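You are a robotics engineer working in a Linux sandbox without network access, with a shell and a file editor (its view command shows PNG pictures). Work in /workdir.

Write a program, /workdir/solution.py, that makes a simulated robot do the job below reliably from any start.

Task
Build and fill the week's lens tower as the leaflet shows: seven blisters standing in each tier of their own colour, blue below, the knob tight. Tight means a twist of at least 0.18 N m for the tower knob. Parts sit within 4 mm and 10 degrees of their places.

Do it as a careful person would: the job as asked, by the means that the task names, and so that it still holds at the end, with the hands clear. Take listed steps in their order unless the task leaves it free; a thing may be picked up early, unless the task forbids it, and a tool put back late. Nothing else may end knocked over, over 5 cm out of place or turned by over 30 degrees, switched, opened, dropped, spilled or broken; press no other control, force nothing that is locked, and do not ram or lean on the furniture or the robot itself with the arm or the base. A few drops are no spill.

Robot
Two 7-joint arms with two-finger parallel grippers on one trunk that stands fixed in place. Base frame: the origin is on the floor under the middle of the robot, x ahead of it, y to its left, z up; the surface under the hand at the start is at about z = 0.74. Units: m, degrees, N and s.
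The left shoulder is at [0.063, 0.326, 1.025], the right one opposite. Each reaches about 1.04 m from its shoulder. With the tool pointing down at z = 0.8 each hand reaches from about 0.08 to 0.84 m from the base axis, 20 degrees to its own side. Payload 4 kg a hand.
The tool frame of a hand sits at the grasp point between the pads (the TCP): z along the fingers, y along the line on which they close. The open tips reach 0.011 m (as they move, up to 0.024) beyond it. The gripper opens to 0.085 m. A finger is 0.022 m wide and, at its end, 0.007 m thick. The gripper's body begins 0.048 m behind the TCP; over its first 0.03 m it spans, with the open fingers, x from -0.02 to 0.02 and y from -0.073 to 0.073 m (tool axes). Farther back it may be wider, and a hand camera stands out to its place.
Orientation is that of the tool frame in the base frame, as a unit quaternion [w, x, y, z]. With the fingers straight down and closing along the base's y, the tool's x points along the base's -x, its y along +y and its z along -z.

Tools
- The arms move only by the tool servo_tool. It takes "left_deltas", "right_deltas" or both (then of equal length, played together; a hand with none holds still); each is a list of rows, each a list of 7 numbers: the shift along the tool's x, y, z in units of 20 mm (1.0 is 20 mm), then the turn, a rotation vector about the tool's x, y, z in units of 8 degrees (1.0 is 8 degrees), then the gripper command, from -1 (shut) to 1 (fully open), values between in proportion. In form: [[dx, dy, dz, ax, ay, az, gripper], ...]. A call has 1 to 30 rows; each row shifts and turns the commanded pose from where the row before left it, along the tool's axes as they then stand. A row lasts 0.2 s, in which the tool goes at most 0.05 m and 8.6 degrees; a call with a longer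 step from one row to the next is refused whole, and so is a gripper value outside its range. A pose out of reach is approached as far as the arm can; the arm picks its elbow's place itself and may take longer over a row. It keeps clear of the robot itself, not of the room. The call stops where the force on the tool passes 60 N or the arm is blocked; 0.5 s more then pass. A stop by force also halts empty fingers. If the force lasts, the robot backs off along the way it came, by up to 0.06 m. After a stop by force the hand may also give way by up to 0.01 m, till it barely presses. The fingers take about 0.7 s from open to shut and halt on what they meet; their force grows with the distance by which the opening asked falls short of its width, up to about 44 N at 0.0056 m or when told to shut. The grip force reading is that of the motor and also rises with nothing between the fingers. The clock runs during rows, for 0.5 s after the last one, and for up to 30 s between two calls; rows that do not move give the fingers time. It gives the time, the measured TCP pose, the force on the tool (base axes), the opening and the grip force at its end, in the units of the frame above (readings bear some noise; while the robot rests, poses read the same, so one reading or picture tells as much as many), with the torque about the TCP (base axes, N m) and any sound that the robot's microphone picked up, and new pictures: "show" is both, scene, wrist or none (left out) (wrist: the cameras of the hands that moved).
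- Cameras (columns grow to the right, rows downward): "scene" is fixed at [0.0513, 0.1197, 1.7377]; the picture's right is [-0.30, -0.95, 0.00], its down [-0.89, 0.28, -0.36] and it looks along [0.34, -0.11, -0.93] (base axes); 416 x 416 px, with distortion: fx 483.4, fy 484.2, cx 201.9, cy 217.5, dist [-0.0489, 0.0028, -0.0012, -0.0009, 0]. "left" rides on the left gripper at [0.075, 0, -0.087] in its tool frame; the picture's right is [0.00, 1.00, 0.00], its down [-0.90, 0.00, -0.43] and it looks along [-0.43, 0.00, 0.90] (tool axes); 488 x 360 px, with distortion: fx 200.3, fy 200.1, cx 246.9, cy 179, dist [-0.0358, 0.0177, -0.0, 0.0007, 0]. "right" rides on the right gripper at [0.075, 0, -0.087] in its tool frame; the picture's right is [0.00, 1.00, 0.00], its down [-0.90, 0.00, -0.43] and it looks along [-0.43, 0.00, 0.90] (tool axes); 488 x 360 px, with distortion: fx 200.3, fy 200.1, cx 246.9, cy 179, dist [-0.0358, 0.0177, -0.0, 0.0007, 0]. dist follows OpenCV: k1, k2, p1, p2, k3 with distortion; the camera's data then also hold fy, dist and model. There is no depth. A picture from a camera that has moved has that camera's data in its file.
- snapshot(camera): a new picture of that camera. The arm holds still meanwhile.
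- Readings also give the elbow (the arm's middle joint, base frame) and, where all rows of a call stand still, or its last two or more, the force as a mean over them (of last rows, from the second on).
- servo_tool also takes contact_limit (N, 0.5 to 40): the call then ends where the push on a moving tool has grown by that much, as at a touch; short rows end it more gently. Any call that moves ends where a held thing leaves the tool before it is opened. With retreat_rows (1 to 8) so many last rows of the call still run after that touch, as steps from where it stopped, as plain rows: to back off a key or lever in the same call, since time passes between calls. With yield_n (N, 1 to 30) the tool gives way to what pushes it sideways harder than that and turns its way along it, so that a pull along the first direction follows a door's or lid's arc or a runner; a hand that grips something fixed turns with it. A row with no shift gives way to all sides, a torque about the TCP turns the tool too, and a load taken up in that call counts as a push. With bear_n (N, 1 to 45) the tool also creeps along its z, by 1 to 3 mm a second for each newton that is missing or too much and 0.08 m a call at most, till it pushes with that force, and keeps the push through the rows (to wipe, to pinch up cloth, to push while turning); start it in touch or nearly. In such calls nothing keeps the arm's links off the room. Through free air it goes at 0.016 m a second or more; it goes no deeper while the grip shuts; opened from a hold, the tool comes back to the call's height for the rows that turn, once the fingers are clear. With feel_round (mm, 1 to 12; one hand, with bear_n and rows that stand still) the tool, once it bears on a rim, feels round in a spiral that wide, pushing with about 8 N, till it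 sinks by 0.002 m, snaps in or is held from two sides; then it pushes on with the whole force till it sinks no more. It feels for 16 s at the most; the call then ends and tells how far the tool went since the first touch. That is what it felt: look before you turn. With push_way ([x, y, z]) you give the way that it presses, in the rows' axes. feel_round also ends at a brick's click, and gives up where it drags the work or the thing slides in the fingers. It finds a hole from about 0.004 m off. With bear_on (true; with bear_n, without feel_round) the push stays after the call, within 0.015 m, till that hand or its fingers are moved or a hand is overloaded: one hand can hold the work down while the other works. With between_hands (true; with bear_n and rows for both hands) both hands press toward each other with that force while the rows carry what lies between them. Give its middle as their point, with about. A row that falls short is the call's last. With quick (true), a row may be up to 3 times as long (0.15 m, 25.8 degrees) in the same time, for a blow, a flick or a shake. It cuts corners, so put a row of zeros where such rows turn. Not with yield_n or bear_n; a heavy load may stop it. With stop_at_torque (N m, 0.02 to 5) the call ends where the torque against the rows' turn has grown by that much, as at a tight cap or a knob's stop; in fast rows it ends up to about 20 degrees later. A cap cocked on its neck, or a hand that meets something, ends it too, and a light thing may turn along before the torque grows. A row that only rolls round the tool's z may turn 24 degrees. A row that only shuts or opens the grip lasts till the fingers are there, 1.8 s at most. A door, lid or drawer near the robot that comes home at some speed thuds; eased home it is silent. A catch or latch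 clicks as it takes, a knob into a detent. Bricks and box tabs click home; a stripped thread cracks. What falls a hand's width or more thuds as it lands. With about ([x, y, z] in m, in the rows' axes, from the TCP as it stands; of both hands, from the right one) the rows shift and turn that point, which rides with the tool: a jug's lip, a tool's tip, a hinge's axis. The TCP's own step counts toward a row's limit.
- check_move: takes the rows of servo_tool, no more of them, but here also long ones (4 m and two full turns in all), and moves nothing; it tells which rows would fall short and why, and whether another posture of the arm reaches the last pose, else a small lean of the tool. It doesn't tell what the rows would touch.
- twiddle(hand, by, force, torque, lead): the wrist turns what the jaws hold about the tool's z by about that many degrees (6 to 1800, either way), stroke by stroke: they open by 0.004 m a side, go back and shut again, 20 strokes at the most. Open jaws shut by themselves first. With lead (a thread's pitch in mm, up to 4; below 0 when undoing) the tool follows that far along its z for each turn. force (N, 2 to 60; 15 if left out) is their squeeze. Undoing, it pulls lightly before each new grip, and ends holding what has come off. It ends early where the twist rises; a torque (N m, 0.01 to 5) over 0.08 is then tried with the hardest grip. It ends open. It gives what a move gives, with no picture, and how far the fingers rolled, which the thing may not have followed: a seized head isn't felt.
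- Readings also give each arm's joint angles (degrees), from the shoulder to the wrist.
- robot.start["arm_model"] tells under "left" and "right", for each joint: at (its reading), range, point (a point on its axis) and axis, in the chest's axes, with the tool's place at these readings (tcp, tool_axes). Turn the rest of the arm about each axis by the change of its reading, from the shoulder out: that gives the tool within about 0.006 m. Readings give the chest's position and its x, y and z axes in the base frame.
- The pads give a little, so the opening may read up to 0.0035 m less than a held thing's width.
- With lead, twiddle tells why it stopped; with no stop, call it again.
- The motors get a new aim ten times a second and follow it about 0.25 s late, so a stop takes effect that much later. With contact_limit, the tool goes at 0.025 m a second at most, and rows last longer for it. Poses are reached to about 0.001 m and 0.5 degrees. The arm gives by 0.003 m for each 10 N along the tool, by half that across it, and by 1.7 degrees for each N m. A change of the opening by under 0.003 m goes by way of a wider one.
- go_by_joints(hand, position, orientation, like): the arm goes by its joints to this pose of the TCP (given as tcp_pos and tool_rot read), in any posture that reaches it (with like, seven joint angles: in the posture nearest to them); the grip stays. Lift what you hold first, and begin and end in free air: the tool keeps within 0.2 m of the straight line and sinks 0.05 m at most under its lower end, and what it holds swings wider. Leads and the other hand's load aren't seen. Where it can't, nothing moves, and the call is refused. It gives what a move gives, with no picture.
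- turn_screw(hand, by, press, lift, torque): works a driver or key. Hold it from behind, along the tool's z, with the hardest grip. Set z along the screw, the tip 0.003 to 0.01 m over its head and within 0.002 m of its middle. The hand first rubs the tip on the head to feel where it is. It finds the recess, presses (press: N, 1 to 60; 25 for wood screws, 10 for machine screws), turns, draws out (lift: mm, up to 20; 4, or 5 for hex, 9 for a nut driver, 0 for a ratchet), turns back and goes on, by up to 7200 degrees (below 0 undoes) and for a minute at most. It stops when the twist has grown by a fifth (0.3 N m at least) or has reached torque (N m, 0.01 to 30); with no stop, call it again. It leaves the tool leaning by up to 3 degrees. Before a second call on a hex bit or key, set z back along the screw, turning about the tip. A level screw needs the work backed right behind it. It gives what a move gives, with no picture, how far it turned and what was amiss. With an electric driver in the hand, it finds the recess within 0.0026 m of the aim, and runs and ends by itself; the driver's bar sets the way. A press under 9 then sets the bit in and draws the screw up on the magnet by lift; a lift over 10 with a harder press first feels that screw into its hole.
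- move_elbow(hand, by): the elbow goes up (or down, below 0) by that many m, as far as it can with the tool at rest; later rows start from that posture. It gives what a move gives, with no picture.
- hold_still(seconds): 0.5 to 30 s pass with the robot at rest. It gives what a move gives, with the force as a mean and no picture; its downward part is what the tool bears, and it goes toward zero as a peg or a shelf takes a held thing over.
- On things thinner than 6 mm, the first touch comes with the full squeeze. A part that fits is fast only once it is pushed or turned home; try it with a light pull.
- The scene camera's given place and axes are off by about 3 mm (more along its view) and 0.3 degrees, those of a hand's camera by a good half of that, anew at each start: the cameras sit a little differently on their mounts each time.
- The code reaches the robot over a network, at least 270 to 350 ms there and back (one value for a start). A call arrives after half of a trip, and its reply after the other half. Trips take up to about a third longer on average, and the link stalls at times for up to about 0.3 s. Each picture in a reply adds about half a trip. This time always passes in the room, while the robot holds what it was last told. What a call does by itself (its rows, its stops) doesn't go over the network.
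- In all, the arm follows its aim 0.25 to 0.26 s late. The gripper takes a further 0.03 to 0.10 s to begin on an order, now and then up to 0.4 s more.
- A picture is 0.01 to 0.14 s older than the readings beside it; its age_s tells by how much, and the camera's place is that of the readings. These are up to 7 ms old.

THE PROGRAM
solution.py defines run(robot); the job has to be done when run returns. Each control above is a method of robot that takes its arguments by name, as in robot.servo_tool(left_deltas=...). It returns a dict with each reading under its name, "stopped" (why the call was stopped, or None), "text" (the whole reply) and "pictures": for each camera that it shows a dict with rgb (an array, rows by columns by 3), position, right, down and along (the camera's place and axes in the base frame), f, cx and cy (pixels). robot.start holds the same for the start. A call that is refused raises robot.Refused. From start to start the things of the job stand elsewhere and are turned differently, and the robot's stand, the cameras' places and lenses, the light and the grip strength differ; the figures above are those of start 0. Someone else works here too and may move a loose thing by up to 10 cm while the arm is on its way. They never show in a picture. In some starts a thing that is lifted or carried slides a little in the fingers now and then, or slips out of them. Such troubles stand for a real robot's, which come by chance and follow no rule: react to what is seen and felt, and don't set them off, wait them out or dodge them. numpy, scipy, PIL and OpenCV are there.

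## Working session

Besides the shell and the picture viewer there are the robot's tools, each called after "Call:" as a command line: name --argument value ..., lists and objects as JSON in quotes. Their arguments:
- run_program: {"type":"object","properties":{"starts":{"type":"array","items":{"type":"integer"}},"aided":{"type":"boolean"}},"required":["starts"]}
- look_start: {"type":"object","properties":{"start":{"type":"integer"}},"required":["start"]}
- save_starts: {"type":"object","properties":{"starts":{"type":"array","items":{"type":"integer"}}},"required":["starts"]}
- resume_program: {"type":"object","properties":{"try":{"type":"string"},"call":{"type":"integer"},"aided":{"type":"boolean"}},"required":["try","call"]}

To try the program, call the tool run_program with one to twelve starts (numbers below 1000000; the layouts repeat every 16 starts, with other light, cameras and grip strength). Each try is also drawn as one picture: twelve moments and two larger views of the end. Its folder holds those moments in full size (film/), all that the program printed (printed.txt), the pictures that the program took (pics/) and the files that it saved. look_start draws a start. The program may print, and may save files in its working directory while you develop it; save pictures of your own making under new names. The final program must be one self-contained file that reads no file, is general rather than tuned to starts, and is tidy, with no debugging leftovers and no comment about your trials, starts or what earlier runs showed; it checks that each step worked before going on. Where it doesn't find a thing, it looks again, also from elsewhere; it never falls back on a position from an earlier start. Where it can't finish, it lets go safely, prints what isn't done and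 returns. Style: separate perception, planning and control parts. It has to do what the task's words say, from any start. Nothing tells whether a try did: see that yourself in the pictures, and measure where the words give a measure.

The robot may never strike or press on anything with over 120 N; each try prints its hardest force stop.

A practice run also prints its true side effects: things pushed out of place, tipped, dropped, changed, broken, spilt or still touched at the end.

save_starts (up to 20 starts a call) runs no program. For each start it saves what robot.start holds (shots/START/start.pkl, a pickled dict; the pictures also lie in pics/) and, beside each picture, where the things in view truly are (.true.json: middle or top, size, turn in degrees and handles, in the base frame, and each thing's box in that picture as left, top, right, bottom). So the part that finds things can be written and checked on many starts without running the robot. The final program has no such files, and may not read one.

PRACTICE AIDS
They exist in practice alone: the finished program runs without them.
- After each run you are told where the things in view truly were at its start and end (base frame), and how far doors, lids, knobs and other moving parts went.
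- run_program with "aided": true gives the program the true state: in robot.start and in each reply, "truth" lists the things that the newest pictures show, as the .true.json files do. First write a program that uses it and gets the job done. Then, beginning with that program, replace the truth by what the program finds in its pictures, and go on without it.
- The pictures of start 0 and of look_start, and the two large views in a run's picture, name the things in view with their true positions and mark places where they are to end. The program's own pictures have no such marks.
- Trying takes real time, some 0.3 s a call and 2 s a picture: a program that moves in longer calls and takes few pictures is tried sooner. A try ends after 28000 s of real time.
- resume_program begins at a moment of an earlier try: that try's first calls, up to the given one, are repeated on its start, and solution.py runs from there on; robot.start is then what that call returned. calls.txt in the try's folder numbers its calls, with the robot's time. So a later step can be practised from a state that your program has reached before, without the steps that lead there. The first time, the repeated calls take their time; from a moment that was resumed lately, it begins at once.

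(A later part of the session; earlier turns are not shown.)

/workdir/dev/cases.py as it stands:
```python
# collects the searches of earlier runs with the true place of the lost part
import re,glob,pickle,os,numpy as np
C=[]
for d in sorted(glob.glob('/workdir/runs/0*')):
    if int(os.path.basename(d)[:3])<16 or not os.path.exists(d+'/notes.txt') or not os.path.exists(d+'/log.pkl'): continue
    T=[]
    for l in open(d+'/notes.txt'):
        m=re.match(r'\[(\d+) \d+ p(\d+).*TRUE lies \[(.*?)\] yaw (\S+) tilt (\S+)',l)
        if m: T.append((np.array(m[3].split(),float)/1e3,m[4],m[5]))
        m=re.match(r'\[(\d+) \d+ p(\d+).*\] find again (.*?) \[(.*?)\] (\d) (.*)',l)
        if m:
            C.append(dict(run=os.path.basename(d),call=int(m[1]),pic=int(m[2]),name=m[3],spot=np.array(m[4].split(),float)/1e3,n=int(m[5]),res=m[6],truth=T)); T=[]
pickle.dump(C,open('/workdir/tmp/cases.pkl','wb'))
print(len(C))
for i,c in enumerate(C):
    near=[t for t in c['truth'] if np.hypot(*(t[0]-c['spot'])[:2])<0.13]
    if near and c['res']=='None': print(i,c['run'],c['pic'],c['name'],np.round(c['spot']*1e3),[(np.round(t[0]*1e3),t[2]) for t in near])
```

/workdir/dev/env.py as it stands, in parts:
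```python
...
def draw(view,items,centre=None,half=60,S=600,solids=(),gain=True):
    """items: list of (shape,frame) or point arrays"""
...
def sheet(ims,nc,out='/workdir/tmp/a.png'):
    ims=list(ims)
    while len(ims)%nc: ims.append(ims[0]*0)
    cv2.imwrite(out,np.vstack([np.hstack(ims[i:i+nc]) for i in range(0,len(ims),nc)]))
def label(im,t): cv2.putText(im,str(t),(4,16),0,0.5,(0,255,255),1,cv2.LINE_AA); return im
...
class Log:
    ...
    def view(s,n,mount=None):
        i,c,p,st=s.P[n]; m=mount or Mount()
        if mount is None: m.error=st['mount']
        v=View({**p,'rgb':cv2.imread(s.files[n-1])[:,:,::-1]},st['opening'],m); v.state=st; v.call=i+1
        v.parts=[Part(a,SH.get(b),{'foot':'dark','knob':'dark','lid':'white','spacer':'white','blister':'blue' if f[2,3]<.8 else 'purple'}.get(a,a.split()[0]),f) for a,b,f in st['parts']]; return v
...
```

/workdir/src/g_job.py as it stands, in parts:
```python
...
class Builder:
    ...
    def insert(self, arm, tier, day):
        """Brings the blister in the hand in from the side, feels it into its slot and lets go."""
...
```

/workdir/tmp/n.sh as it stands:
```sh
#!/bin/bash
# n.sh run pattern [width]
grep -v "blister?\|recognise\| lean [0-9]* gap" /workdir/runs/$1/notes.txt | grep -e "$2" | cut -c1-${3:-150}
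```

Call:
run_program --starts '[114,117,118,119,124,125,126,127,128,129]' --aided true

```text
start 114: the program ran to its end; ended at 2827 s after 1213 calls; force stops 0; side effects: none; picture: runs/028_start114/film.png
truly, at the start (base frame, m): tower foot middle [0.531, 0.0, 0.829], turned -90.0 degrees; blue tier middle [0.567, 0.184, 0.765], turned 94.0 degrees; spacer ring middle [0.59, 0.28, 0.761], turned -90.0 degrees; blue lens blister middle [0.435, 0.115, 0.775], turned 0.0 degrees; blue lens blister middle [0.435, 0.167, 0.775], turned 0.0 degrees; blue lens blister middle [0.435, 0.219, 0.775], turned 0.0 degrees; blue lens blister middle [0.435, 0.271, 0.775], turned 0.0 degrees; blue lens blister middle [0.355, 0.141, 0.775], turned 0.0 degrees; blue lens blister middle [0.355, 0.193, 0.775], turned 0.0 degrees; blue lens blister middle [0.355, 0.245, 0.775], turned 0.0 degrees; purple tier middle [0.596, -0.36, 0.762], turned -107.0 degrees; spacer ring middle [0.399, -0.333, 0.757], turned 56.0 degrees; purple lens blister middle [0.436, -0.115, 0.775], turned -180.0 degrees; purple lens blister middle [0.436, -0.167, 0.775], turned -180.0 degrees; purple lens blister middle [0.436, -0.219, 0.775], turned -180.0 degrees; purple lens blister middle [0.436, -0.271, 0.775], turned -180.0 degrees
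truly, at the end (base frame, m): tower foot middle [0.531, 0.0, 0.829], turned -90.0 degrees; blue tier middle [0.531, 0.0, 0.781], turned 64.0 degrees; spacer ring middle [0.59, 0.28, 0.761], turned -90.0 degrees; blue lens blister middle [0.572, 0.015, 0.807], turned -21.0 degrees; blue lens blister middle [0.567, -0.017, 0.791], turned -26.0 degrees; blue lens blister middle [0.54, -0.038, 0.791], turned -78.0 degrees; blue lens blister middle [0.506, -0.031, 0.791], turned -129.0 degrees; blue lens blister middle [0.491, 0.001, 0.791], turned 180.0 degrees; blue lens blister middle [0.506, 0.032, 0.791], turned 128.0 degrees; blue lens blister middle [0.541, 0.039, 0.791], turned 77.0 degrees; purple tier middle [0.596, -0.36, 0.762], turned -107.0 degrees; spacer ring middle [0.399, -0.333, 0.757], turned 56.0 degrees; purple lens blister middle [0.436, -0.115, 0.775], turned -180.0 degrees; purple lens blister middle [0.436, -0.167, 0.775], turned -180.0 degrees; purple lens blister middle [0.436, -0.219, 0.775], turned -180.0 degrees; purple lens blister middle [0.436, -0.271, 0.775], turned -180.0 degrees
the blue blister slipped out of the left hand
the blue blister is nowhere to be seen
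the blue blister slipped out of the left hand
the blue blister slipped out of the left hand
the blue blister slipped out of the left hand
the blue blister slipped out of the left hand
the blue blister slipped out of the right hand
the blue blister slipped out of the left hand
the blue blister slipped out of the left hand
the blue blister is nowhere to be seen
the blue blister is nowhere to be seen
the blue blister is nowhere to be seen
the blue blister is nowhere to be seen
Stopped: 1 blue blisters are not in the tier. Not done: the blue blisters, the first spacer, the purple tier, the purple blisters, the second spacer, the lid, the knob.

start 117: the program ran to its end; ended at 1591 s after 726 calls; force stops 0; side effects: none; picture: runs/028_start117/film.png
truly, at the start (base frame, m): tower foot middle [0.521, 0.0, 0.829], turned -90.0 degrees; blue tier middle [0.546, 0.168, 0.765], turned -90.0 degrees; spacer ring middle [0.51, 0.279, 0.761], turned -122.0 degrees; blue lens blister middle [0.426, 0.115, 0.775], turned 0.0 degrees; blue lens blister middle [0.426, 0.167, 0.775], turned 0.0 degrees; blue lens blister middle [0.426, 0.219, 0.775], turned 0.0 degrees; blue lens blister middle [0.426, 0.271, 0.775], turned 0.0 degrees; blue lens blister middle [0.346, 0.141, 0.775], turned 0.0 degrees; blue lens blister middle [0.346, 0.193, 0.775], turned 0.0 degrees; blue lens blister middle [0.346, 0.245, 0.775], turned 0.0 degrees; purple tier middle [0.548, -0.25, 0.765], turned -90.0 degrees; spacer ring middle [0.423, -0.35, 0.753], turned -97.0 degrees; purple lens blister middle [0.426, -0.115, 0.775], turned -180.0 degrees; purple lens blister middle [0.426, -0.167, 0.775], turned -180.0 degrees; purple lens blister middle [0.426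, -0.219, 0.775], turned -180.0 degrees; purple lens blister middle [0.426, -0.271, 0.775], turned -180.0 degrees
truly, at the end (base frame, m): tower foot middle [0.521, 0.0, 0.829], turned -90.0 degrees; blue tier middle [0.521, 0.0, 0.781], turned -91.0 degrees; blue lens blister middle [0.531, 0.04, 0.791], turned 76.0 degrees; purple tier middle [0.521, 0.0, 0.841], turned -90.0 degrees; purple lens blister middle [0.481, 0.0, 0.851], turned 180.0 degrees; purple lens blister middle [0.529, 0.039, 0.851], turned 76.0 degrees; dust cover middle [0.521, 0.0, 0.892], turned 107.0 degrees; tower knob middle [0.521, 0.0, 0.91], turned 40.0 degrees; folded grey t-shirt middle [0.499, 0.498, 0.769], turned -89.0 degrees; folded grey t-shirt middle [0.506, 0.501, 0.749], turned -91.0 degrees
the blue blister slipped out of the left hand
the purple tier slipped out of the right hand
the purple blister slipped out of the right hand
the purple blister slipped out of the right hand
the spacer slipped out of the left hand
the knob slipped out of the right hand
The tower is built and filled, and the knob is tight.

start 118: the program ran to its end; ended at 2048 s after 921 calls; force stops 0; side effects: none; picture: runs/028_start118/film.png
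truly, at the start (base frame, m): tower foot middle [0.471, 0.05, 0.829], turned -90.0 degrees; blue tier middle [0.496, 0.267, 0.765], turned -74.0 degrees; spacer ring middle [0.305, 0.331, 0.761], turned 19.0 degrees; blue lens blister middle [0.376, 0.165, 0.775], turned 0.0 degrees; blue lens blister middle [0.376, 0.217, 0.775], turned 0.0 degrees; blue lens blister middle [0.376, 0.269, 0.775], turned 0.0 degrees; blue lens blister middle [0.376, 0.321, 0.775], turned 0.0 degrees; blue lens blister middle [0.296, 0.191, 0.775], turned 0.0 degrees; blue lens blister middle [0.296, 0.243, 0.775], turned 0.0 degrees; blue lens blister middle [0.296, 0.295, 0.775], turned 0.0 degrees; purple tier middle [0.496, -0.118, 0.765], turned -90.0 degrees; spacer ring middle [0.56, -0.264, 0.761], turned 96.0 degrees; purple lens blister middle [0.376, -0.065, 0.775], turned -180.0 degrees; purple lens blister middle [0.376, -0.117, 0.775], turned -180.0 degrees; purple lens blister middle [0.376, -0.169, 0.775], turned -180.0 degrees; purple lens blister middle [0.376, -0.221, 0.775], turned -180.0 degrees
truly, at the end (base frame, m): tower foot middle [0.471, 0.05, 0.829], turned -90.0 degrees; blue tier middle [0.471, 0.05, 0.781], turned -90.0 degrees; blue lens blister middle [0.48, 0.011, 0.791], turned -77.0 degrees; blue lens blister middle [0.447, 0.019, 0.791], turned -128.0 degrees; blue lens blister middle [0.432, 0.05, 0.791], turned -180.0 degrees; purple tier middle [0.471, 0.05, 0.841], turned -87.0 degrees; purple lens blister middle [0.432, 0.047, 0.851], turned -176.0 degrees; purple lens blister middle [0.483, 0.012, 0.851], turned -73.0 degrees; purple lens blister middle [0.448, 0.017, 0.851], turned -126.0 degrees; dust cover middle [0.472, 0.05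, 0.892], turned -85.0 degrees; tower knob middle [0.471, 0.05, 0.91], turned 105.0 degrees; folded grey t-shirt middle [0.449, 0.548, 0.769], turned -89.0 degrees; folded grey t-shirt middle [0.456, 0.551, 0.749], turned -91.0 degrees
the blue blister slipped out of the left hand
the blue blister slipped out of the left hand
the purple blister slipped out of the right hand
the purple blister slipped out of the right hand
the spacer slipped out of the left hand
The tower is built and filled, and the knob is tight.

start 119: the program ran to its end; ended at 1645 s after 764 calls; force stops 0; side effects: none; picture: runs/028_start119/film.png
truly, at the start (base frame, m): tower foot middle [0.471, 0.05, 0.829], turned -90.0 degrees; blue tier middle [0.511, 0.227, 0.765], turned -70.0 degrees; spacer ring middle [0.484, 0.343, 0.761], turned 141.0 degrees; blue lens blister middle [0.376, 0.165, 0.775], turned 0.0 degrees; blue lens blister middle [0.376, 0.217, 0.775], turned 0.0 degrees; blue lens blister middle [0.376, 0.269, 0.775], turned 0.0 degrees; blue lens blister middle [0.376, 0.321, 0.775], turned 0.0 degrees; blue lens blister middle [0.296, 0.191, 0.775], turned 0.0 degrees; blue lens blister middle [0.296, 0.243, 0.775], turned 0.0 degrees; blue lens blister middle [0.296, 0.295, 0.775], turned 0.0 degrees; purple tier middle [0.496, -0.118, 0.765], turned -90.0 degrees; spacer ring middle [0.268, -0.282, 0.757], turned -19.0 degrees; purple lens blister middle [0.376, -0.065, 0.775], turned -180.0 degrees; purple lens blister middle [0.376, -0.117, 0.775], turned -180.0 degrees; purple lens blister middle [0.376, -0.169, 0.775], turned -180.0 degrees; purple lens blister middle [0.376, -0.221, 0.775], turned -180.0 degrees
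truly, at the end (base frame, m): tower foot middle [0.471, 0.05, 0.829], turned -90.0 degrees; blue tier middle [0.471, 0.049, 0.781], turned -91.0 degrees; blue lens blister middle [0.43, 0.05, 0.791], turned 178.0 degrees; blue lens blister middle [0.481, 0.088, 0.791], turned 76.0 degrees; purple tier middle [0.471, 0.049, 0.841], turned -90.0 degrees; purple lens blister middle [0.43, 0.049, 0.851], turned 179.0 degrees; purple lens blister middle [0.48, 0.089, 0.851], turned 77.0 degrees; dust cover middle [0.471, 0.05, 0.892], turned 179.0 degrees; tower knob middle [0.471, 0.05, 0.91], turned 128.0 degrees; folded grey t-shirt middle [0.449, 0.548, 0.769], turned -89.0 degrees; folded grey t-shirt middle [0.456, 0.551, 0.749], turned -91.0 degrees
the purple tier slipped out of the right hand
the purple blister slipped out of the right hand
the spacer slipped out of the left hand
the lid slipped out of the right hand
The tower is built and filled, and the knob is tight.

start 124: the program ran to its end; ended at 1916 s after 846 calls; force stops 0; side effects: none; picture: runs/028_start124/film.png
truly, at the start (base frame, m): tower foot middle [0.521, 0.05, 0.829], turned -90.0 degrees; blue tier middle [0.555, 0.216, 0.765], turned -63.0 degrees; spacer ring middle [0.305, 0.331, 0.761], turned 99.0 degrees; blue lens blister middle [0.426, 0.165, 0.775], turned 0.0 degrees; blue lens blister middle [0.426, 0.217, 0.775], turned 0.0 degrees; blue lens blister middle [0.426, 0.269, 0.775], turned 0.0 degrees; blue lens blister middle [0.426, 0.321, 0.775], turned 0.0 degrees; blue lens blister middle [0.346, 0.191, 0.775], turned 0.0 degrees; blue lens blister middle [0.346, 0.243, 0.775], turned 0.0 degrees; blue lens blister middle [0.346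, 0.295, 0.775], turned 0.0 degrees; purple tier middle [0.546, -0.118, 0.765], turned -90.0 degrees; spacer ring middle [0.301, -0.219, 0.761], turned -166.0 degrees; purple lens blister middle [0.426, -0.065, 0.775], turned -180.0 degrees; purple lens blister middle [0.426, -0.117, 0.775], turned -180.0 degrees; purple lens blister middle [0.426, -0.169, 0.775], turned -180.0 degrees; purple lens blister middle [0.426, -0.221, 0.775], turned -180.0 degrees
truly, at the end (base frame, m): tower foot middle [0.521, 0.05, 0.829], turned -90.0 degrees; blue tier middle [0.521, 0.05, 0.781], turned -39.0 degrees; spacer ring middle [0.521, 0.05, 0.871], turned -140.0 degrees; blue lens blister middle [0.495, 0.019, 0.791], turned -129.0 degrees; blue lens blister middle [0.481, 0.051, 0.791], turned 179.0 degrees; blue lens blister middle [0.497, 0.081, 0.791], turned 128.0 degrees; blue lens blister middle [0.53, 0.088, 0.791], turned 77.0 degrees; blue lens blister middle [0.557, 0.067, 0.791], turned 25.0 degrees; purple tier middle [0.521, 0.05, 0.841], turned -87.0 degrees; spacer ring middle [0.521, 0.05, 0.811], turned -89.0 degrees; purple lens blister middle [0.481, 0.048, 0.851], turned -178.0 degrees; purple lens blister middle [0.494, 0.08, 0.851], turned 132.0 degrees; purple lens blister middle [0.527, 0.089, 0.851], turned 78.0 degrees; purple lens blister middle [0.555, 0.069, 0.851], turned 29.0 degrees; purple lens blister middle [0.497, 0.018, 0.851], turned -126.0 degrees; dust cover middle [0.521, 0.049, 0.892], turned -88.0 degrees
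the blue tier slipped out of the left hand
the blue blister slipped out of the left hand
the blue blister slipped out of the left hand
the purple blister slipped out of the right hand
the purple blister slipped out of the right hand
the spacer slipped out of the left hand
the lid slipped out of the right hand
the knob slipped out of the right hand
The tower is built and filled, and the knob is tight.

start 125: the program ran to its end; ended at 1650 s after 757 calls; force stops 0; side effects: none; picture: runs/028_start125/film.png
truly, at the start (base frame, m): tower foot middle [0.521, 0.05, 0.829], turned -90.0 degrees; blue tier middle [0.56, 0.227, 0.765], turned -5.0 degrees; spacer ring middle [0.494, 0.322, 0.761], turned 15.0 degrees; blue lens blister middle [0.426, 0.165, 0.775], turned 0.0 degrees; blue lens blister middle [0.426, 0.217, 0.775], turned 0.0 degrees; blue lens blister middle [0.426, 0.269, 0.775], turned 0.0 degrees; blue lens blister middle [0.426, 0.321, 0.775], turned 0.0 degrees; blue lens blister middle [0.346, 0.191, 0.775], turned 0.0 degrees; blue lens blister middle [0.346, 0.243, 0.775], turned 0.0 degrees; blue lens blister middle [0.346, 0.295, 0.775], turned 0.0 degrees; purple tier middle [0.546, -0.118, 0.765], turned -90.0 degrees; spacer ring middle [0.517, -0.227, 0.761], turned 24.0 degrees; purple lens blister middle [0.426, -0.065, 0.775], turned -180.0 degrees; purple lens blister middle [0.426, -0.117, 0.775], turned -180.0 degrees; purple lens blister middle [0.426, -0.169, 0.775], turned -180.0 degrees; purple lens blister middle [0.426, -0.221, 0.775], turned -180.0 degrees
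truly, at the end (base frame, m): tower foot middle [0.521, 0.05, 0.829], turned -90.0 degrees; blue tier middle [0.521, 0.051, 0.781], turned 13.0 degrees; blue lens blister middle [0.53, 0.012, 0.791], turned -77.0 degrees; blue lens blister middle [0.496, 0.019, 0.791], turned -129.0 degrees; blue lens blister middle [0.481, 0.051, 0.791], turned 179.0 degrees; purple tier middle [0.521, 0.05, 0.841], turned -39.0 degrees; purple lens blister middle [0.481, 0.05, 0.851], turned 180.0 degrees; purple lens blister middle [0.529, 0.011, 0.851], turned -77.0 degrees; purple lens blister middle [0.495, 0.019, 0.851], turned -129.0 degrees; dust cover middle [0.521, 0.05, 0.892], turned -59.0 degrees; tower knob middle [0.521, 0.05, 0.91], turned -152.0 degrees; folded grey t-shirt middle [0.499, 0.548, 0.769], turned -89.0 degrees; folded grey t-shirt middle [0.506, 0.551, 0.749], turned -91.0 degrees
the blue tier slipped out of the left hand
the blue blister slipped out of the left hand
the purple tier slipped out of the right hand
the purple blister slipped out of the right hand
the purple blister slipped out of the right hand
the lid slipped out of the right hand
the knob slipped out of the right hand
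The tower is built and filled, and the knob is tight.

start 126: the program ran to its end; ended at 1075 s after 508 calls; force stops 0; side effects: none; picture: runs/028_start126/film.png
truly, at the start (base frame, m): tower foot middle [0.521, 0.05, 0.829], turned -90.0 degrees; blue tier middle [0.569, 0.204, 0.765], turned -8.0 degrees; spacer ring middle [0.7, 0.309, 0.753], turned -74.0 degrees; blue lens blister middle [0.426, 0.165, 0.775], turned 0.0 degrees; blue lens blister middle [0.426, 0.217, 0.775], turned 0.0 degrees; blue lens blister middle [0.426, 0.269, 0.775], turned 0.0 degrees; blue lens blister middle [0.426, 0.321, 0.775], turned 0.0 degrees; blue lens blister middle [0.346, 0.191, 0.775], turned 0.0 degrees; blue lens blister middle [0.346, 0.243, 0.775], turned 0.0 degrees; blue lens blister middle [0.346, 0.295, 0.775], turned 0.0 degrees; purple tier middle [0.546, -0.118, 0.765], turned -90.0 degrees; spacer ring middle [0.707, -0.266, 0.753], turned 95.0 degrees; purple lens blister middle [0.426, -0.065, 0.775], turned -180.0 degrees; purple lens blister middle [0.426, -0.117, 0.775], turned -180.0 degrees; purple lens blister middle [0.426, -0.169, 0.775], turned -180.0 degrees; purple lens blister middle [0.426, -0.221, 0.775], turned -180.0 degrees
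truly, at the end (base frame, m): tower foot middle [0.521, 0.05, 0.829], turned -90.0 degrees; blue tier middle [0.521, 0.05, 0.781], turned -39.0 degrees; spacer ring middle [0.7, 0.309, 0.753], turned -74.0 degrees; blue lens blister middle [0.556, 0.033, 0.791], turned -26.0 degrees; blue lens blister middle [0.53, 0.011, 0.791], turned -77.0 degrees; blue lens blister middle [0.496, 0.019, 0.791], turned -129.0 degrees; blue lens blister middle [0.481, 0.05, 0.791], turned 180.0 degrees; blue lens blister middle [0.374, 0.163, 0.752], turned 119.0 degrees; blue lens blister middle [0.496, 0.082, 0.791], turned 128.0 degrees; blue lens blister middle [0.53, 0.09, 0.791], turned 76.0 degrees; purple tier middle [0.546, -0.118, 0.765], turned -90.0 degrees; spacer ring middle [0.707, -0.266, 0.753], turned 95.0 degrees; purple lens blister middle [0.426, -0.065, 0.775], turned -180.0 degrees; purple lens blister middle [0.426, -0.117, 0.775], turned -180.0 degrees; purple lens blister middle [0.426, -0.169, 0.775], turned -180.0 degrees; purple lens blister middle [0.426, -0.221, 0.775], turned -180.0 degrees
the blue blister slipped out of the left hand
there is no room to grip the blue blister
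the blue blister slipped out of the left hand
the blue blister slipped out of the left hand
there is no room to grip the blue blister
there is no room to grip the blue blister
there is no room to grip the blue blister
there is no room to grip the blue blister
there is no room to grip the blue blister
there is no room to grip the blue blister
there is no room to grip the blue blister
there is no room to grip the blue blister
there is no room to grip the blue blister
Stopped: 1 blue blisters are not in the tier. Not done: the blue blisters, the first spacer, the purple tier, the purple blisters, the second spacer, the lid, the knob.

start 127: the program ran to its end; ended at 1872 s after 830 calls; force stops 0; side effects: none; picture: runs/028_start127/film.png
truly, at the start (base frame, m): tower foot middle [0.471, 0.1, 0.829], turned -90.0 degrees; blue tier middle [0.496, 0.268, 0.765], turned -90.0 degrees; spacer ring middle [0.483, 0.374, 0.761], turned -21.0 degrees; blue lens blister middle [0.376, 0.215, 0.775], turned 0.0 degrees; blue lens blister middle [0.376, 0.267, 0.775], turned 0.0 degrees; blue lens blister middle [0.376, 0.319, 0.775], turned 0.0 degrees; blue lens blister middle [0.376, 0.371, 0.775], turned 0.0 degrees; blue lens blister middle [0.296, 0.241, 0.775], turned 0.0 degrees; blue lens blister middle [0.296, 0.293, 0.775], turned 0.0 degrees; blue lens blister middle [0.296, 0.345, 0.775], turned 0.0 degrees; purple tier middle [0.496, -0.068, 0.765], turned -90.0 degrees; spacer ring middle [0.555, -0.179, 0.761], turned -7.0 degrees; purple lens blister middle [0.376, -0.015, 0.775], turned 180.0 degrees; purple lens blister middle [0.376, -0.067, 0.775], turned 180.0 degrees; purple lens blister middle [0.376, -0.119,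 0.775], turned 180.0 degrees; purple lens blister middle [0.376, -0.171, 0.775], turned 180.0 degrees
truly, at the end (base frame, m): tower foot middle [0.471, 0.1, 0.829], turned -90.0 degrees; blue tier middle [0.471, 0.1, 0.781], turned -91.0 degrees; blue lens blister middle [0.447, 0.132, 0.791], turned 128.0 degrees; blue lens blister middle [0.481, 0.139, 0.791], turned 76.0 degrees; blue lens blister middle [0.508, 0.118, 0.791], turned 25.0 degrees; purple tier middle [0.471, 0.1, 0.841], turned -90.0 degrees; purple lens blister middle [0.48, 0.14, 0.851], turned 77.0 degrees; dust cover middle [0.471, 0.1, 0.892], turned -86.0 degrees; tower knob middle [0.471, 0.1, 0.91], turned -177.0 degrees; folded grey t-shirt middle [0.45, 0.598, 0.769], turned -89.0 degrees; folded grey t-shirt middle [0.457, 0.601, 0.749], turned -91.0 degrees
the blue blister slipped out of the left hand
the blue blister slipped out of the left hand
the blue blister slipped out of the left hand
the blue blister slipped out of the left hand
the spacer slipped out of the right hand
the purple blister slipped out of the right hand
the purple blister slipped out of the right hand
the purple blister slipped out of the right hand
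the purple blister slipped out of the right hand
The tower is built and filled, and the knob is tight.

start 128: the program ran to its end; ended at 1663 s after 754 calls; force stops 0; side effects: none; picture: runs/028_start128/film.png
truly, at the start (base frame, m): tower foot middle [0.471, 0.05, 0.829], turned -90.0 degrees; blue tier middle [0.494, 0.257, 0.765], turned -38.0 degrees; spacer ring middle [0.247, 0.346, 0.761], turned 165.0 degrees; blue lens blister middle [0.376, 0.165, 0.775], turned 0.0 degrees; blue lens blister middle [0.376, 0.217, 0.775], turned 0.0 degrees; blue lens blister middle [0.376, 0.269, 0.775], turned 0.0 degrees; blue lens blister middle [0.376, 0.321, 0.775], turned 0.0 degrees; blue lens blister middle [0.296, 0.191, 0.775], turned 0.0 degrees; blue lens blister middle [0.296, 0.243, 0.775], turned 0.0 degrees; blue lens blister middle [0.296, 0.295, 0.775], turned 0.0 degrees; purple tier middle [0.496, -0.118, 0.765], turned -90.0 degrees; spacer ring middle [0.314, -0.308, 0.753], turned -132.0 degrees; purple lens blister middle [0.376, -0.065, 0.775], turned -180.0 degrees; purple lens blister middle [0.376, -0.117, 0.775], turned -180.0 degrees; purple lens blister middle [0.376, -0.169, 0.775], turned -180.0 degrees; purple lens blister middle [0.376, -0.221, 0.775], turned -180.0 degrees
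truly, at the end (base frame, m): tower foot middle [0.471, 0.05, 0.829], turned -90.0 degrees; blue tier middle [0.471, 0.05, 0.781], turned -39.0 degrees; blue lens blister middle [0.43, 0.05, 0.791], turned -179.0 degrees; blue lens blister middle [0.446, 0.082, 0.791], turned 128.0 degrees; blue lens blister middle [0.479, 0.089, 0.791], turned 77.0 degrees; purple tier middle [0.471, 0.051, 0.841], turned -90.0 degrees; purple lens blister middle [0.431, 0.051, 0.851], turned -180.0 degrees; purple lens blister middle [0.445, 0.082, 0.851], turned 130.0 degrees; purple lens blister middle [0.479, 0.09, 0.851], turned 77.0 degrees; dust cover middle [0.471, 0.05, 0.892], turned -86.0 degrees; tower knob middle [0.471, 0.05, 0.91], turned -5.0 degrees; folded grey t-shirt middle [0.449, 0.548, 0.769], turned -89.0 degrees; folded grey t-shirt middle [0.456, 0.551, 0.749], turned -91.0 degrees
the blue tier slipped out of the left hand
the blue blister slipped out of the left hand
the blue blister slipped out of the left hand
the spacer slipped out of the right hand
the purple tier slipped out of the right hand
the purple blister slipped out of the right hand
the purple blister slipped out of the right hand
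The tower is built and filled, and the knob is tight.

start 129: the program ran to its end; ended at 2039 s after 968 calls; force stops 0; side effects: none; picture: runs/028_start129/film.png
truly, at the start (base frame, m): tower foot middle [0.471, 0.05, 0.829], turned -90.0 degrees; blue tier middle [0.496, 0.218, 0.765], turned -90.0 degrees; spacer ring middle [0.531, 0.33, 0.761], turned -90.0 degrees; blue lens blister middle [0.376, 0.165, 0.775], turned 0.0 degrees; blue lens blister middle [0.376, 0.217, 0.775], turned 0.0 degrees; blue lens blister middle [0.376, 0.269, 0.775], turned 0.0 degrees; blue lens blister middle [0.376, 0.321, 0.775], turned 0.0 degrees; blue lens blister middle [0.296, 0.191, 0.775], turned 0.0 degrees; blue lens blister middle [0.296, 0.243, 0.775], turned 0.0 degrees; blue lens blister middle [0.296, 0.295, 0.775], turned 0.0 degrees; purple tier middle [0.474, -0.131, 0.765], turned -95.0 degrees; spacer ring middle [0.473, -0.261, 0.761], turned -20.0 degrees; purple lens blister middle [0.376, -0.065, 0.775], turned 180.0 degrees; purple lens blister middle [0.376, -0.117, 0.775], turned 180.0 degrees; purple lens blister middle [0.376, -0.169, 0.775], turned 180.0 degrees; purple lens blister middle [0.376, -0.221, 0.775], turned 180.0 degrees
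truly, at the end (base frame, m): tower foot middle [0.471, 0.05, 0.829], turned -90.0 degrees; blue tier middle [0.471, 0.05, 0.781], turned -90.0 degrees; blue lens blister middle [0.431, 0.051, 0.791], turned -180.0 degrees; blue lens blister middle [0.446, 0.082, 0.791], turned 129.0 degrees; purple tier middle [0.471, 0.05, 0.841], turned -88.0 degrees; purple lens blister middle [0.431, 0.049, 0.851], turned -178.0 degrees; dust cover middle [0.471, 0.05, 0.892], turned -85.0 degrees; tower knob middle [0.471, 0.05, 0.91], turned 104.0 degrees; folded grey t-shirt middle [0.45, 0.548, 0.769], turned -89.0 degrees; folded grey t-shirt middle [0.457, 0.551, 0.749], turned -91.0 degrees
the blue blister slipped out of the left hand
the blue blister slipped out of the left hand
the blue blister slipped out of the right hand
the blue blister slipped out of the left hand
the blue blister slipped out of the right hand
the blue blister slipped out of the left hand
the purple blister slipped out of the right hand
the purple blister slipped out of the right hand
the purple blister slipped out of the right hand
The tower is built and filled, and the knob is tight.
```

```bash
cd /workdir; tmp/n.sh 028_start114 "PRINT\|DROP\|ODD\|grip \|closed\|insert\|put down\|touched\|label\|find again\|TRUE" 140 | awk '/nowhere/{c++} c<2' | grep -v "None$" | sed -n 1,75p | cut -d']' -f2- 
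```

```text
 grip blue tier left rank 0 w 34 lean 34 (567.9 191.7 794.9 y-85.9 t146.0)
 closed 32.8 [0.3 0.3 0.3] [ 0.1  0.4 -0.9]
    TRUE hold blue tier [-0.4 -1.2  0.9] z 932 {'yaw': 65.0, 'tilt': 0}
 grip blue blister left rank 0 w 2 lean 8 (438.5 112.1 808.1 y-178.9 t172.0)
 closed 2.3 [-0.8  0.2 -0.3] [ 0.   0.4 -0.1]
 DROP blue blister row 8
 PRINT the blue blister slipped out of the left hand
 PRINT the blue blister is nowhere to be seen
 grip blue blister left rank 0 w 2 lean 8 (438.3 164.2 808.1 y-178.5 t172.0)
 closed 2.6 [0.9 0.2 0.1] [-0.3 -0.1  0.6]
 DROP blue blister row 12
    TRUE hold blue blister [ -9.9  29.2 -50.9] z 835 {'yaw': -20.0, 'tilt': 0}
 PRINT the blue blister slipped out of the left hand
 label 0 [-0.33, -0.09]
    TRUE lies [572.  16. 807.] yaw -20.0 tilt 0 err [ -16.6 -155.   -53.9]
    TRUE lies [ 556. -139.  752.] yaw -11.0 tilt 90 err [-0.6 -0.   1.1]
 find again blue blister [569.2 -14.8 798.2] 3 ('(550.8 -161.6 753.1 y-20.6 t90.0)', False)
    TRUE lies [572.  16. 807.] yaw -20.0 tilt 0 err [ -16.6 -154.7  -53.4]
    TRUE lies [ 556. -139.  752.] yaw -11.0 tilt 90 err [-0.6  0.3  1.6]
 find again blue blister [ 555.4 -139.   763. ] 3 ('(550.8 -161.3 753.6 y-2.6 t90.0)', False)
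 ODD 2.72 0.046
 grip blue blister right rank 2.72 w 46 lean 90 (559.4 -139.6 774.5 y168.4 t158.0)
 closed 46.0 [-0.1  0.1 -0.1] [-0.2 -0.2  1.1]
 put down blue blister False (540.0 228.0 752.0 y180.0 t90.0) True [-0.  -1.2  1.7] [ 1.2  0.  -0.3]
    TRUE lies [572.  16. 807.] yaw -20.0 tilt 0 err [-31.4 188.6 -54. ]
    TRUE lies [540. 204. 752.] yaw -179.0 tilt 90 err [0.6 0.6 1. ]
 find again blue blister [540. 205. 763.] 3 ('(539.7 227.6 753.0 y165.8 t90.0)', False)
 grip blue blister right rank 1 w 28 lean 48 (540.8 198.5 774.8 y-87.8 t138.0)
 closed 28.1 [ 0.7  0.  -0.2] [-0.5 -0.5  0.1]
 put down blue blister True (525.0 145.0 748.0 y-60.0 t0.0) True [ 1.   0.2 -1. ] [0.1 0.3 0.7]
 grip blue blister right rank 0 w 2 lean 8 (524.7 144.2 804.1 y119.8 t172.0)
 closed 2.5 [-0.3  0.1 -0.5] [-0.5  0.6 -0.4]
    TRUE hold blue blister [1.9 0.3 0.2] z 801 {'yaw': -25.0, 'tilt': 0}
 insert 0 True [-0.3  0.1 -0.1] F [-0.3  0.2  0.3]
 label 0 [1.02, -0.03]
 grip blue blister left rank 0 w 2 lean 8 (438.1 216.0 808.1 y-179.0 t172.0)
 closed 2.6 [ 0.  -1.2 -0.4] [ 0.5 -0.2  0.3]
 DROP blue blister row 3
 PRINT the blue blister slipped out of the left hand
    TRUE lies [572.  16. 807.] yaw -20.0 tilt 0 err [-67.9 106.5 -45.1]
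    TRUE lies [503. 122. 762.] yaw -86.0 tilt 90 err [ 1.1  0.5 -0.1]
 find again blue blister [478.9 108.6 763. ] 3 ('(481.6 127.4 761.9 y-12.2 t90.0)', False)
 ODD 2.4200000000000004 0.008
 grip blue blister left rank 2.4200000000000004 w 8 lean 68 (500.2 123.4 786.8 y-12.2 t158.0)
 closed 7.8 [ 0.2 -0.3  0.2] [-0.  -0.5 -0.4]
 put down blue blister False (490.1 103.5 761.8 y30.0 t90.0) True [0.8 0.3 0.1] [ 0.4 -0.8 -0.3]
    TRUE lies [572.  16. 807.] yaw -20.0 tilt 0 err [-61.1  99.4 -44.6]
    TRUE lies [510. 115. 762.] yaw -27.0 tilt 90 err [0.9 0.4 0.4]
 find again blue blister [510. 115. 763.] 3 ('(491.0 104.0 762.4 y29.8 t90.0)', False)
 grip blue blister left rank 1 w 2 lean 48 (540.0 128.9 773.7 y-150.2 t138.0)
 closed 2.2 [ 1.7 -1.7  2.9] [ 0.4 -0.9 -0.6]
 put down blue blister True (540.0 160.0 748.0 y30.0 t0.0) True [-0.5  1.2  1.6] [-0.8  0.4 -0.4]
 grip blue blister left rank 0 w 2 lean 8 (542.3 159.9 804.1 y-149.2 t172.0)
 closed 2.5 [-0.1  0.6 -0.2] [-0.1 -0.2 -0.3]
    TRUE hold blue blister [ 0.1 -0.7  0.3] z 802 {'yaw': -76.0, 'tilt': 0}
 insert 1 False [-0.2  0.4  0.3] F [ 0.6 -0.5 -0.2]
 label 1 [0.93, -0.01]
 grip blue blister left rank 0 w 2 lean 8 (438.1 268.1 808.1 y-179.7 t172.0)
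 closed 2.4 [-0.2  0.3  0. ] [ 0.3 -0.4  0.5]
 DROP blue blister row 5
 PRINT the blue blister slipped out of the left hand
    TRUE lies [572.  16. 807.] yaw -20.0 tilt 0 err [-141.2  258.7  -25.4]
    TRUE lies [429. 271. 780.] yaw 0.0 tilt 22 err [1.8 3.7 1.6]
 find again blue blister [330. 140. 763.] 3 ('(438.9 272.3 760.2 y-11.0 t21.6)', False)
    TRUE lies [572.  16. 807.] yaw -20.0 tilt 0 err [-141.7  255.1  -27.3]
    TRUE lies [429. 271. 780.] yaw 0.0 tilt 22 err [ 1.3  0.1 -0.3]
 find again blue blister [430.8 274.7 763. ] 3 ('(438.9 270.1 758.4 y-0.4 t22.2)', False)
 grip blue blister left rank 0 w 2 lean 8 (419.6 269.8 811.1 y179.6 t165.8)
 closed 2.5 [-0.4 -0.9  0.6] [-0.1  0.6  0. ]
    TRUE hold blue blister [ 0.8 -0.8  0.6] z 800 {'yaw': -128.0, 'tilt': 0}
 insert 2 False [0.1 0.9 1. ] F [0.1 0.  0. ]
 label 2 [0.97, 0.06]
 grip blue blister left rank 0 w 2 lean 8 (358.5 137.9 808.1 y-179.1 t172.0)
 closed 2.6 [ 0.1 -0.5  0.2] [ 0.2 -0.1 -0.9]
    TRUE hold blue blister [ 2.2 -0.7  0.3] z 802 {'yaw': -180.0, 'tilt': 0}
```

```bash
cd /workdir; grep -h -A5 "ODD" runs/028*/notes.txt | grep "ODD\|grip \|closed\|touched\|put down\|PRINT" | cut -d']' -f2- | cut -c1-110 | head -70
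```

```text
 ODD 2.72 0.046
 grip blue blister right rank 2.72 w 46 lean 90 (559.4 -139.6 774.5 y168.4 t158.0)
 closed 46.0 [-0.1  0.1 -0.1] [-0.2 -0.2  1.1]
 ODD 2.4200000000000004 0.008
 grip blue blister left rank 2.4200000000000004 w 8 lean 68 (500.2 123.4 786.8 y-12.2 t158.0)
 closed 7.8 [ 0.2 -0.3  0.2] [-0.  -0.5 -0.4]
 put down blue blister False (490.1 103.5 761.8 y30.0 t90.0) True [0.8 0.3 0.1] [ 0.4 -0.8 -0.3]
 ODD 2.95 0.046
 grip blue blister right rank 2.95 w 46 lean 90 (374.2 124.3 770.9 y-44.0 t135.0)
 closed 45.9 [-0.4  0.7  0.3] [-0.3 -0.  -0.2]
 PRINT the blue blister slipped out of the right hand
 ODD 2.95 0.046
 grip blue blister left rank 2.72 w 46 lean 90 (569.8 90.6 773.9 y76.4 t158.0)
 closed 46.2 [-0.6  0.3  0. ] [ 0.2  0.2 -0.3]
 put down blue blister False (513.5 179.9 752.0 y30.0 t90.0) True [1.  1.2 0.8] [0.7 0.4 0.9]
 ODD 2.22 0.027600000000000003
 grip blue blister right rank 2.22 w 28 lean 112 (348.2 213.7 792.2 y-160.8 t165.8)
 closed 28.0 [0.2 0.1 0.1] [ 0.1  0.1 -0. ]
 put down blue blister False (491.5 200.1 752.0 y-150.0 t90.0) True [ 0.4 -0.5  1.9] [0.1 0.  0.2]
 ODD 2.22 0.027600000000000003
 grip blue blister left rank 2.22 w 28 lean 68 (377.7 110.2 776.7 y-66.2 t158.0)
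 closed 28.0 [-0.2 -0.5 -0.3] [-0.7 -0.1  0.9]
 put down blue blister False (468.5 239.9 752.0 y-150.0 t90.0) True [-0.   0.2  0.9] [-0.2  0.8 -0.4]
 ODD 2.2 0.008
 grip purple blister left rank 2.2 w 8 lean 90 (440.6 -166.1 784.7 y3.3 t180.0)
 closed 8.4 [-0.3  1.6 -0.5] [-0.6 -0.1 -0.5]
 put down purple blister False (412.0 -170.0 761.8 y180.0 t90.0) True [-0.5  0.2  0.1] [-0.3 -0.1  0.6]
 ODD 2.5 0.046
 grip blue blister right rank 2.5 w 46 lean 90 (428.1 116.2 771.3 y73.9 t180.0)
 closed 46.0 [-0.2 -0.6 -0.6] [ 0.7  0.2 -1.5]
 put down blue blister False (475.1 163.5 752.0 y-60.0 t90.0) True [ 0.1 -0.2  0.3] [-0.2  0.5  0.4]
 ODD 2.22 0.027600000000000003
 grip purple blister right rank 2.22 w 28 lean 112 (427.9 -248.9 789.9 y-90.1 t159.7)
 closed 28.2 [ 0.4  0.3 -0.3] [0.3 0.1 0. ]
 put down purple blister False (495.0 -162.0 752.0 y180.0 t90.0) True [ 1.1 -0.4  3.4] [-0.6  0.2  0.4]
 ODD 2.72 0.046
 grip purple blister right rank 2.72 w 46 lean 90 (434.8 -344.1 764.5 y-39.4 t158.0)
 closed 45.5 [-0.1  0.2 -0.4] [ 0.  -0.6 -0.3]
 put down purple blister False (498.5 -234.9 752.0 y150.0 t90.0) True [ 0.1  0.4 -0.6] [-0.6 -0.8  0.8]
 ODD 2.95 0.046
 grip blue blister left rank 2.95 w 46 lean 90 (563.4 152.9 772.8 y-105.5 t135.0)
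 closed 45.4 [ 1.5 -1.1  0.7] [-0.2 -0.3  0.4]
 PRINT the blue blister slipped out of the left hand
 ODD 2.45 0.027600000000000003
 grip blue blister left rank 2.45 w 28 lean 45 (375.9 167.2 774.4 y90.5 t135.0)
 closed 28.1 [-0.8 -0.2  0.1] [ 0.4  0.  -0.3]
 put down blue blister False (510.0 333.0 752.0 y-0.0 t90.0) True [-0.6 -0.1  1. ] [-0.5  0.7  0. ]
 ODD 2.6500000000000004 0.008
 grip purple blister right rank 2.6500000000000004 w 8 lean 45 (391.1 30.4 784.7 y-105.6 t135.0)
 closed 8.1 [-0.3 -0.6  1. ] [-0.1 -0.4  0.2]
 put down purple blister False (491.5 -45.1 761.8 y60.0 t90.0) True [ 0.1  0.7 -0.1] [-0.8  0.   0.5]
 ODD 2.22 0.027600000000000003
 grip blue blister left rank 2.22 w 28 lean 112 (518.2 -32.9 785.0 y87.8 t159.3)
 closed 28.2 [ 0.  -1.6  2.9] [-0.9 -1.3 -0.1]
 put down blue blister False (525.0 273.0 752.0 y180.0 t90.0) True [0.4 1.1 4.4] [-1.   1.2  0.7]
 ODD 2.22 0.027600000000000003
 grip blue blister right rank 1 w 28 lean 48 (334.9 160.0 784.5 y-40.6 t167.2)
 touched [0.6 1.  1.7] [-0.3  0.9  1.3]
 closed 27.8 [-0.6  0.   0.7] [-0.6 -0.5  2.8]
 ODD 2.22 0.027600000000000003
 grip purple blister right rank 2.22 w 28 lean 112 (386.0 -106.0 791.1 y110.6 t158.0)
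 closed 27.9 [ 0.9 -0.3  0.1] [-0.2  0.1 -0.8]
 put down purple blister False (491.5 -189.9 752.0 y-150.0 t90.0) True [-0.4 -1.2  0.5] [-0.3 -0.4  1. ]
```

```bash
cd /workdir; tmp/n.sh 028_start114 "find again\|TRUE lies\|PRINT\|fallen\|standing" 140 | awk '/nowhere/{c++} c<1' | cut -c1-130 | head -40; python dev/cases.py | tail -22 | cut -c1-150
```

```text
[112 219 p28 w6] PRINT the blue blister slipped out of the left hand
[126 248 p32 w6] standing? 0.33 -0.16 91 (585.6 6.0 748.0 y83.4 t0.0)
[126 248 p32 w6] fallen? -0.00 share 0.12 (565.8 -13.0 785.3 y-74.4 t72.8) (564.0 -12.1 783.8 y-74.8 t70.5)
[126 248 p32 w6]    TRUE lies [572.  16. 807.] yaw -20.0 tilt 0 err None
[126 248 p32 w6] find again blue blister [561.4  33.1 798.2] 3 None
[136 275 p35 w7]    TRUE lies [572.  16. 807.] yaw -20.0 tilt 0 err None
[136 275 p35 w7] find again blue blister [561.4  33.1 798.2] 3 None
[146 298 p38 w8] standing? 0.48 -0.33 64 (589.5 15.6 740.0 y-70.8 t0.0)
[146 298 p38 w8] fallen? 0.19 share 0.32 (577.5 -10.2 796.6 y-45.4 t100.5) (577.2 -10.5 795.6 y-43.8 t97.4)
[146 298 p38 w8] standing? 0.56 -0.12 71 (566.8 27.9 740.0 y25.6 t0.0)
[146 298 p38 w8] fallen? 0.14 share 0.16 (557.5 29.1 816.2 y-45.0 t99.1) (558.2 29.1 817.4 y-45.3 t99.3)
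[146 298 p38 w8] standing? 0.32 -0.08 66 (552.4 29.0 740.0 y70.5 t0.0)
[146 298 p38 w8] fallen? 0.09 share 0.07 (509.0 15.6 875.1 y130.9 t40.3) (507.8 16.4 875.9 y131.2 t40.7)
[146 298 p38 w8]    TRUE lies [572.  16. 807.] yaw -20.0 tilt 0 err None
[146 298 p38 w8] find again blue blister [520. 140. 763.] 3 None
[156 332 p41 w8]    TRUE lies [572.  16. 807.] yaw -20.0 tilt 0 err None
[156 332 p41 w8] find again blue blister [680. 140. 763.] 3 None
[167 356 p44 w9] standing? 0.49 -0.05 47 (497.0 -8.8 740.0 y-178.8 t0.0)
[167 356 p44 w9] fallen? 0.00 share 0.00 (522.1 33.6 841.3 y-46.2 t52.4) (522.1 33.6 841.3 y-46.2 t52.4)
[167 356 p44 w9] standing? 0.47 -0.31 70 (568.8 -20.8 740.0 y-25.0 t0.0)
[167 356 p44 w9] fallen? 0.27 share 0.32 (571.8 20.2 790.5 y-20.3 t15.1) (572.8 18.1 789.6 y-20.5 t10.5)
[167 356 p44 w9] standing? 0.34 -0.13 88 (546.4 -39.3 748.0 y103.2 t0.0)
[167 356 p44 w9] fallen? 0.28 share 0.17 (563.3 -3.9 809.1 y-22.3 t30.0) (564.7 -4.0 807.7 y-23.2 t30.1)
[167 356 p44 w9]    TRUE lies [572.  16. 807.] yaw -20.0 tilt 0 err None
[167 356 p44 w9] find again blue blister [ 520. -140.  763.] 3 None
[176 398 p47 w10]    TRUE lies [572.  16. 807.] yaw -20.0 tilt 0 err None
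[176 398 p47 w10] find again blue blister [ 680. -140.  763.] 3 None
[187 423 p50 w11]    TRUE lies [572.  16. 807.] yaw -20.0 tilt 0 err None
[187 423 p50 w11] find again blue blister [330. 140. 763.] 3 None
[198 451 p53 w11]    TRUE lies [572.  16. 807.] yaw -20.0 tilt 0 err None
[198 451 p53 w11] find again blue blister [ 330. -140.  763.] 3 None
[210 478 p56 w12]    TRUE lies [572.  16. 807.] yaw -20.0 tilt 0 err None
[210 478 p56 w12] find again blue blister [520. 380. 763.] 3 None
[219 499 p59 w12]    TRUE lies [572.  16. 807.] yaw -20.0 tilt 0 err None
[219 499 p59 w12] find again blue blister [680. 380. 763.] 3 None
[230 523 p62 w13]    TRUE lies [572.  16. 807.] yaw -20.0 tilt 0 err None
[230 523 p62 w13] find again blue blister [ 520. -380.  763.] 3 None
[242 550 p65 w14]    TRUE lies [572.  16. 807.] yaw -20.0 tilt 0 err None
[242 550 p65 w14] find again blue blister [330. 380. 763.] 3 None
[254 579 p68 w14]    TRUE lies [572.  16. 807.] yaw -20.0 tilt 0 err None
676 024_start7 35 blue blister [556.  12. 763.] [(array([563.,  31., 771.]), '0')]
677 024_start7 38 blue blister [520. 140. 763.] [(array([563.,  31., 771.]), '0')]
680 024_start7 47 blue blister [551.  26. 763.] [(array([563.,  31., 771.]), '0')]
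879 027_start119 110 spacer [520. 380. 763.] [(array([500., 311., 763.]), '90')]
893 027_start119 152 spacer [520. 380. 763.] [(array([500., 311., 763.]), '90')]
907 027_start119 194 spacer [520. 380. 763.] [(array([500., 311., 763.]), '90')]
921 027_start119 236 spacer [520. 380. 763.] [(array([500., 311., 763.]), '90')]
948 027_start121 65 blue blister [493.  49. 763.] [(array([507.,  73., 762.]), '90')]
981 028_start114 32 blue blister [561.  33. 798.] [(array([572.,  16., 807.]), '0')]
982 028_start114 35 blue blister [561.  33. 798.] [(array([572.,  16., 807.]), '0')]
1011 028_start114 158 blue blister [542.  40. 795.] [(array([572.,  15., 807.]), '0'), (array([541.,  39., 791.]), '0')]
1012 028_start114 161 blue blister [542.  40. 795.] [(array([572.,  15., 807.]), '0'), (array([541.,  39., 791.]), '0')]
1013 028_start114 164 blue blister [520. 140. 763.] [(array([541.,  39., 791.]), '0')]
1016 028_start114 173 blue blister [573.  17. 798.] [(array([572.,  15., 807.]), '0'), (array([541.,  39., 791.]), '0')]
1025 028_start114 201 blue blister [561.  33. 798.] [(array([572.,  15., 807.]), '0'), (array([541.,  39., 791.]), '0')]
1026 028_start114 204 blue blister [561.  33. 798.] [(array([572.,  15., 807.]), '0'), (array([541.,  39., 791.]), '0')]
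1027 028_start114 207 blue blister [520. 140. 763.] [(array([541.,  39., 791.]), '0')]
1039 028_start114 246 blue blister [573.  17. 798.] [(array([572.,  15., 807.]), '0')]
1040 028_start114 249 blue blister [573.  17. 798.] [(array([572.,  15., 807.]), '0')]
1064 028_start118 112 spacer [317. 310. 763.] [(array([333., 389., 755.]), '90')]
1066 028_start118 118 spacer [333. 390. 763.] [(array([333., 389., 755.]), '90')]
1068 028_start118 124 spacer [333. 390. 763.] [(array([333., 389., 755.]), '90')]
```

```bash
cd /workdir; cat > tmp/t6.py <<'E'
import sys; sys.path.insert(0,'/workdir/dev')
from env import *
ims=[]
for run,ns,c in (('028_start114',(30,31,32,33,34,35,156,157,158),(0.572,0.016,0.807)),('024_start5',(35,36,37),(0.549,-0.006,0.796))):
    L=Log(run)
    for n in ns:
        v=L.view(n); ims.append(label(draw(v,[np.array([c])],centre=c,half=60,S=370),n))
sheet(ims,4)
E
python tmp/t6.py
```

```text
(no output)
```

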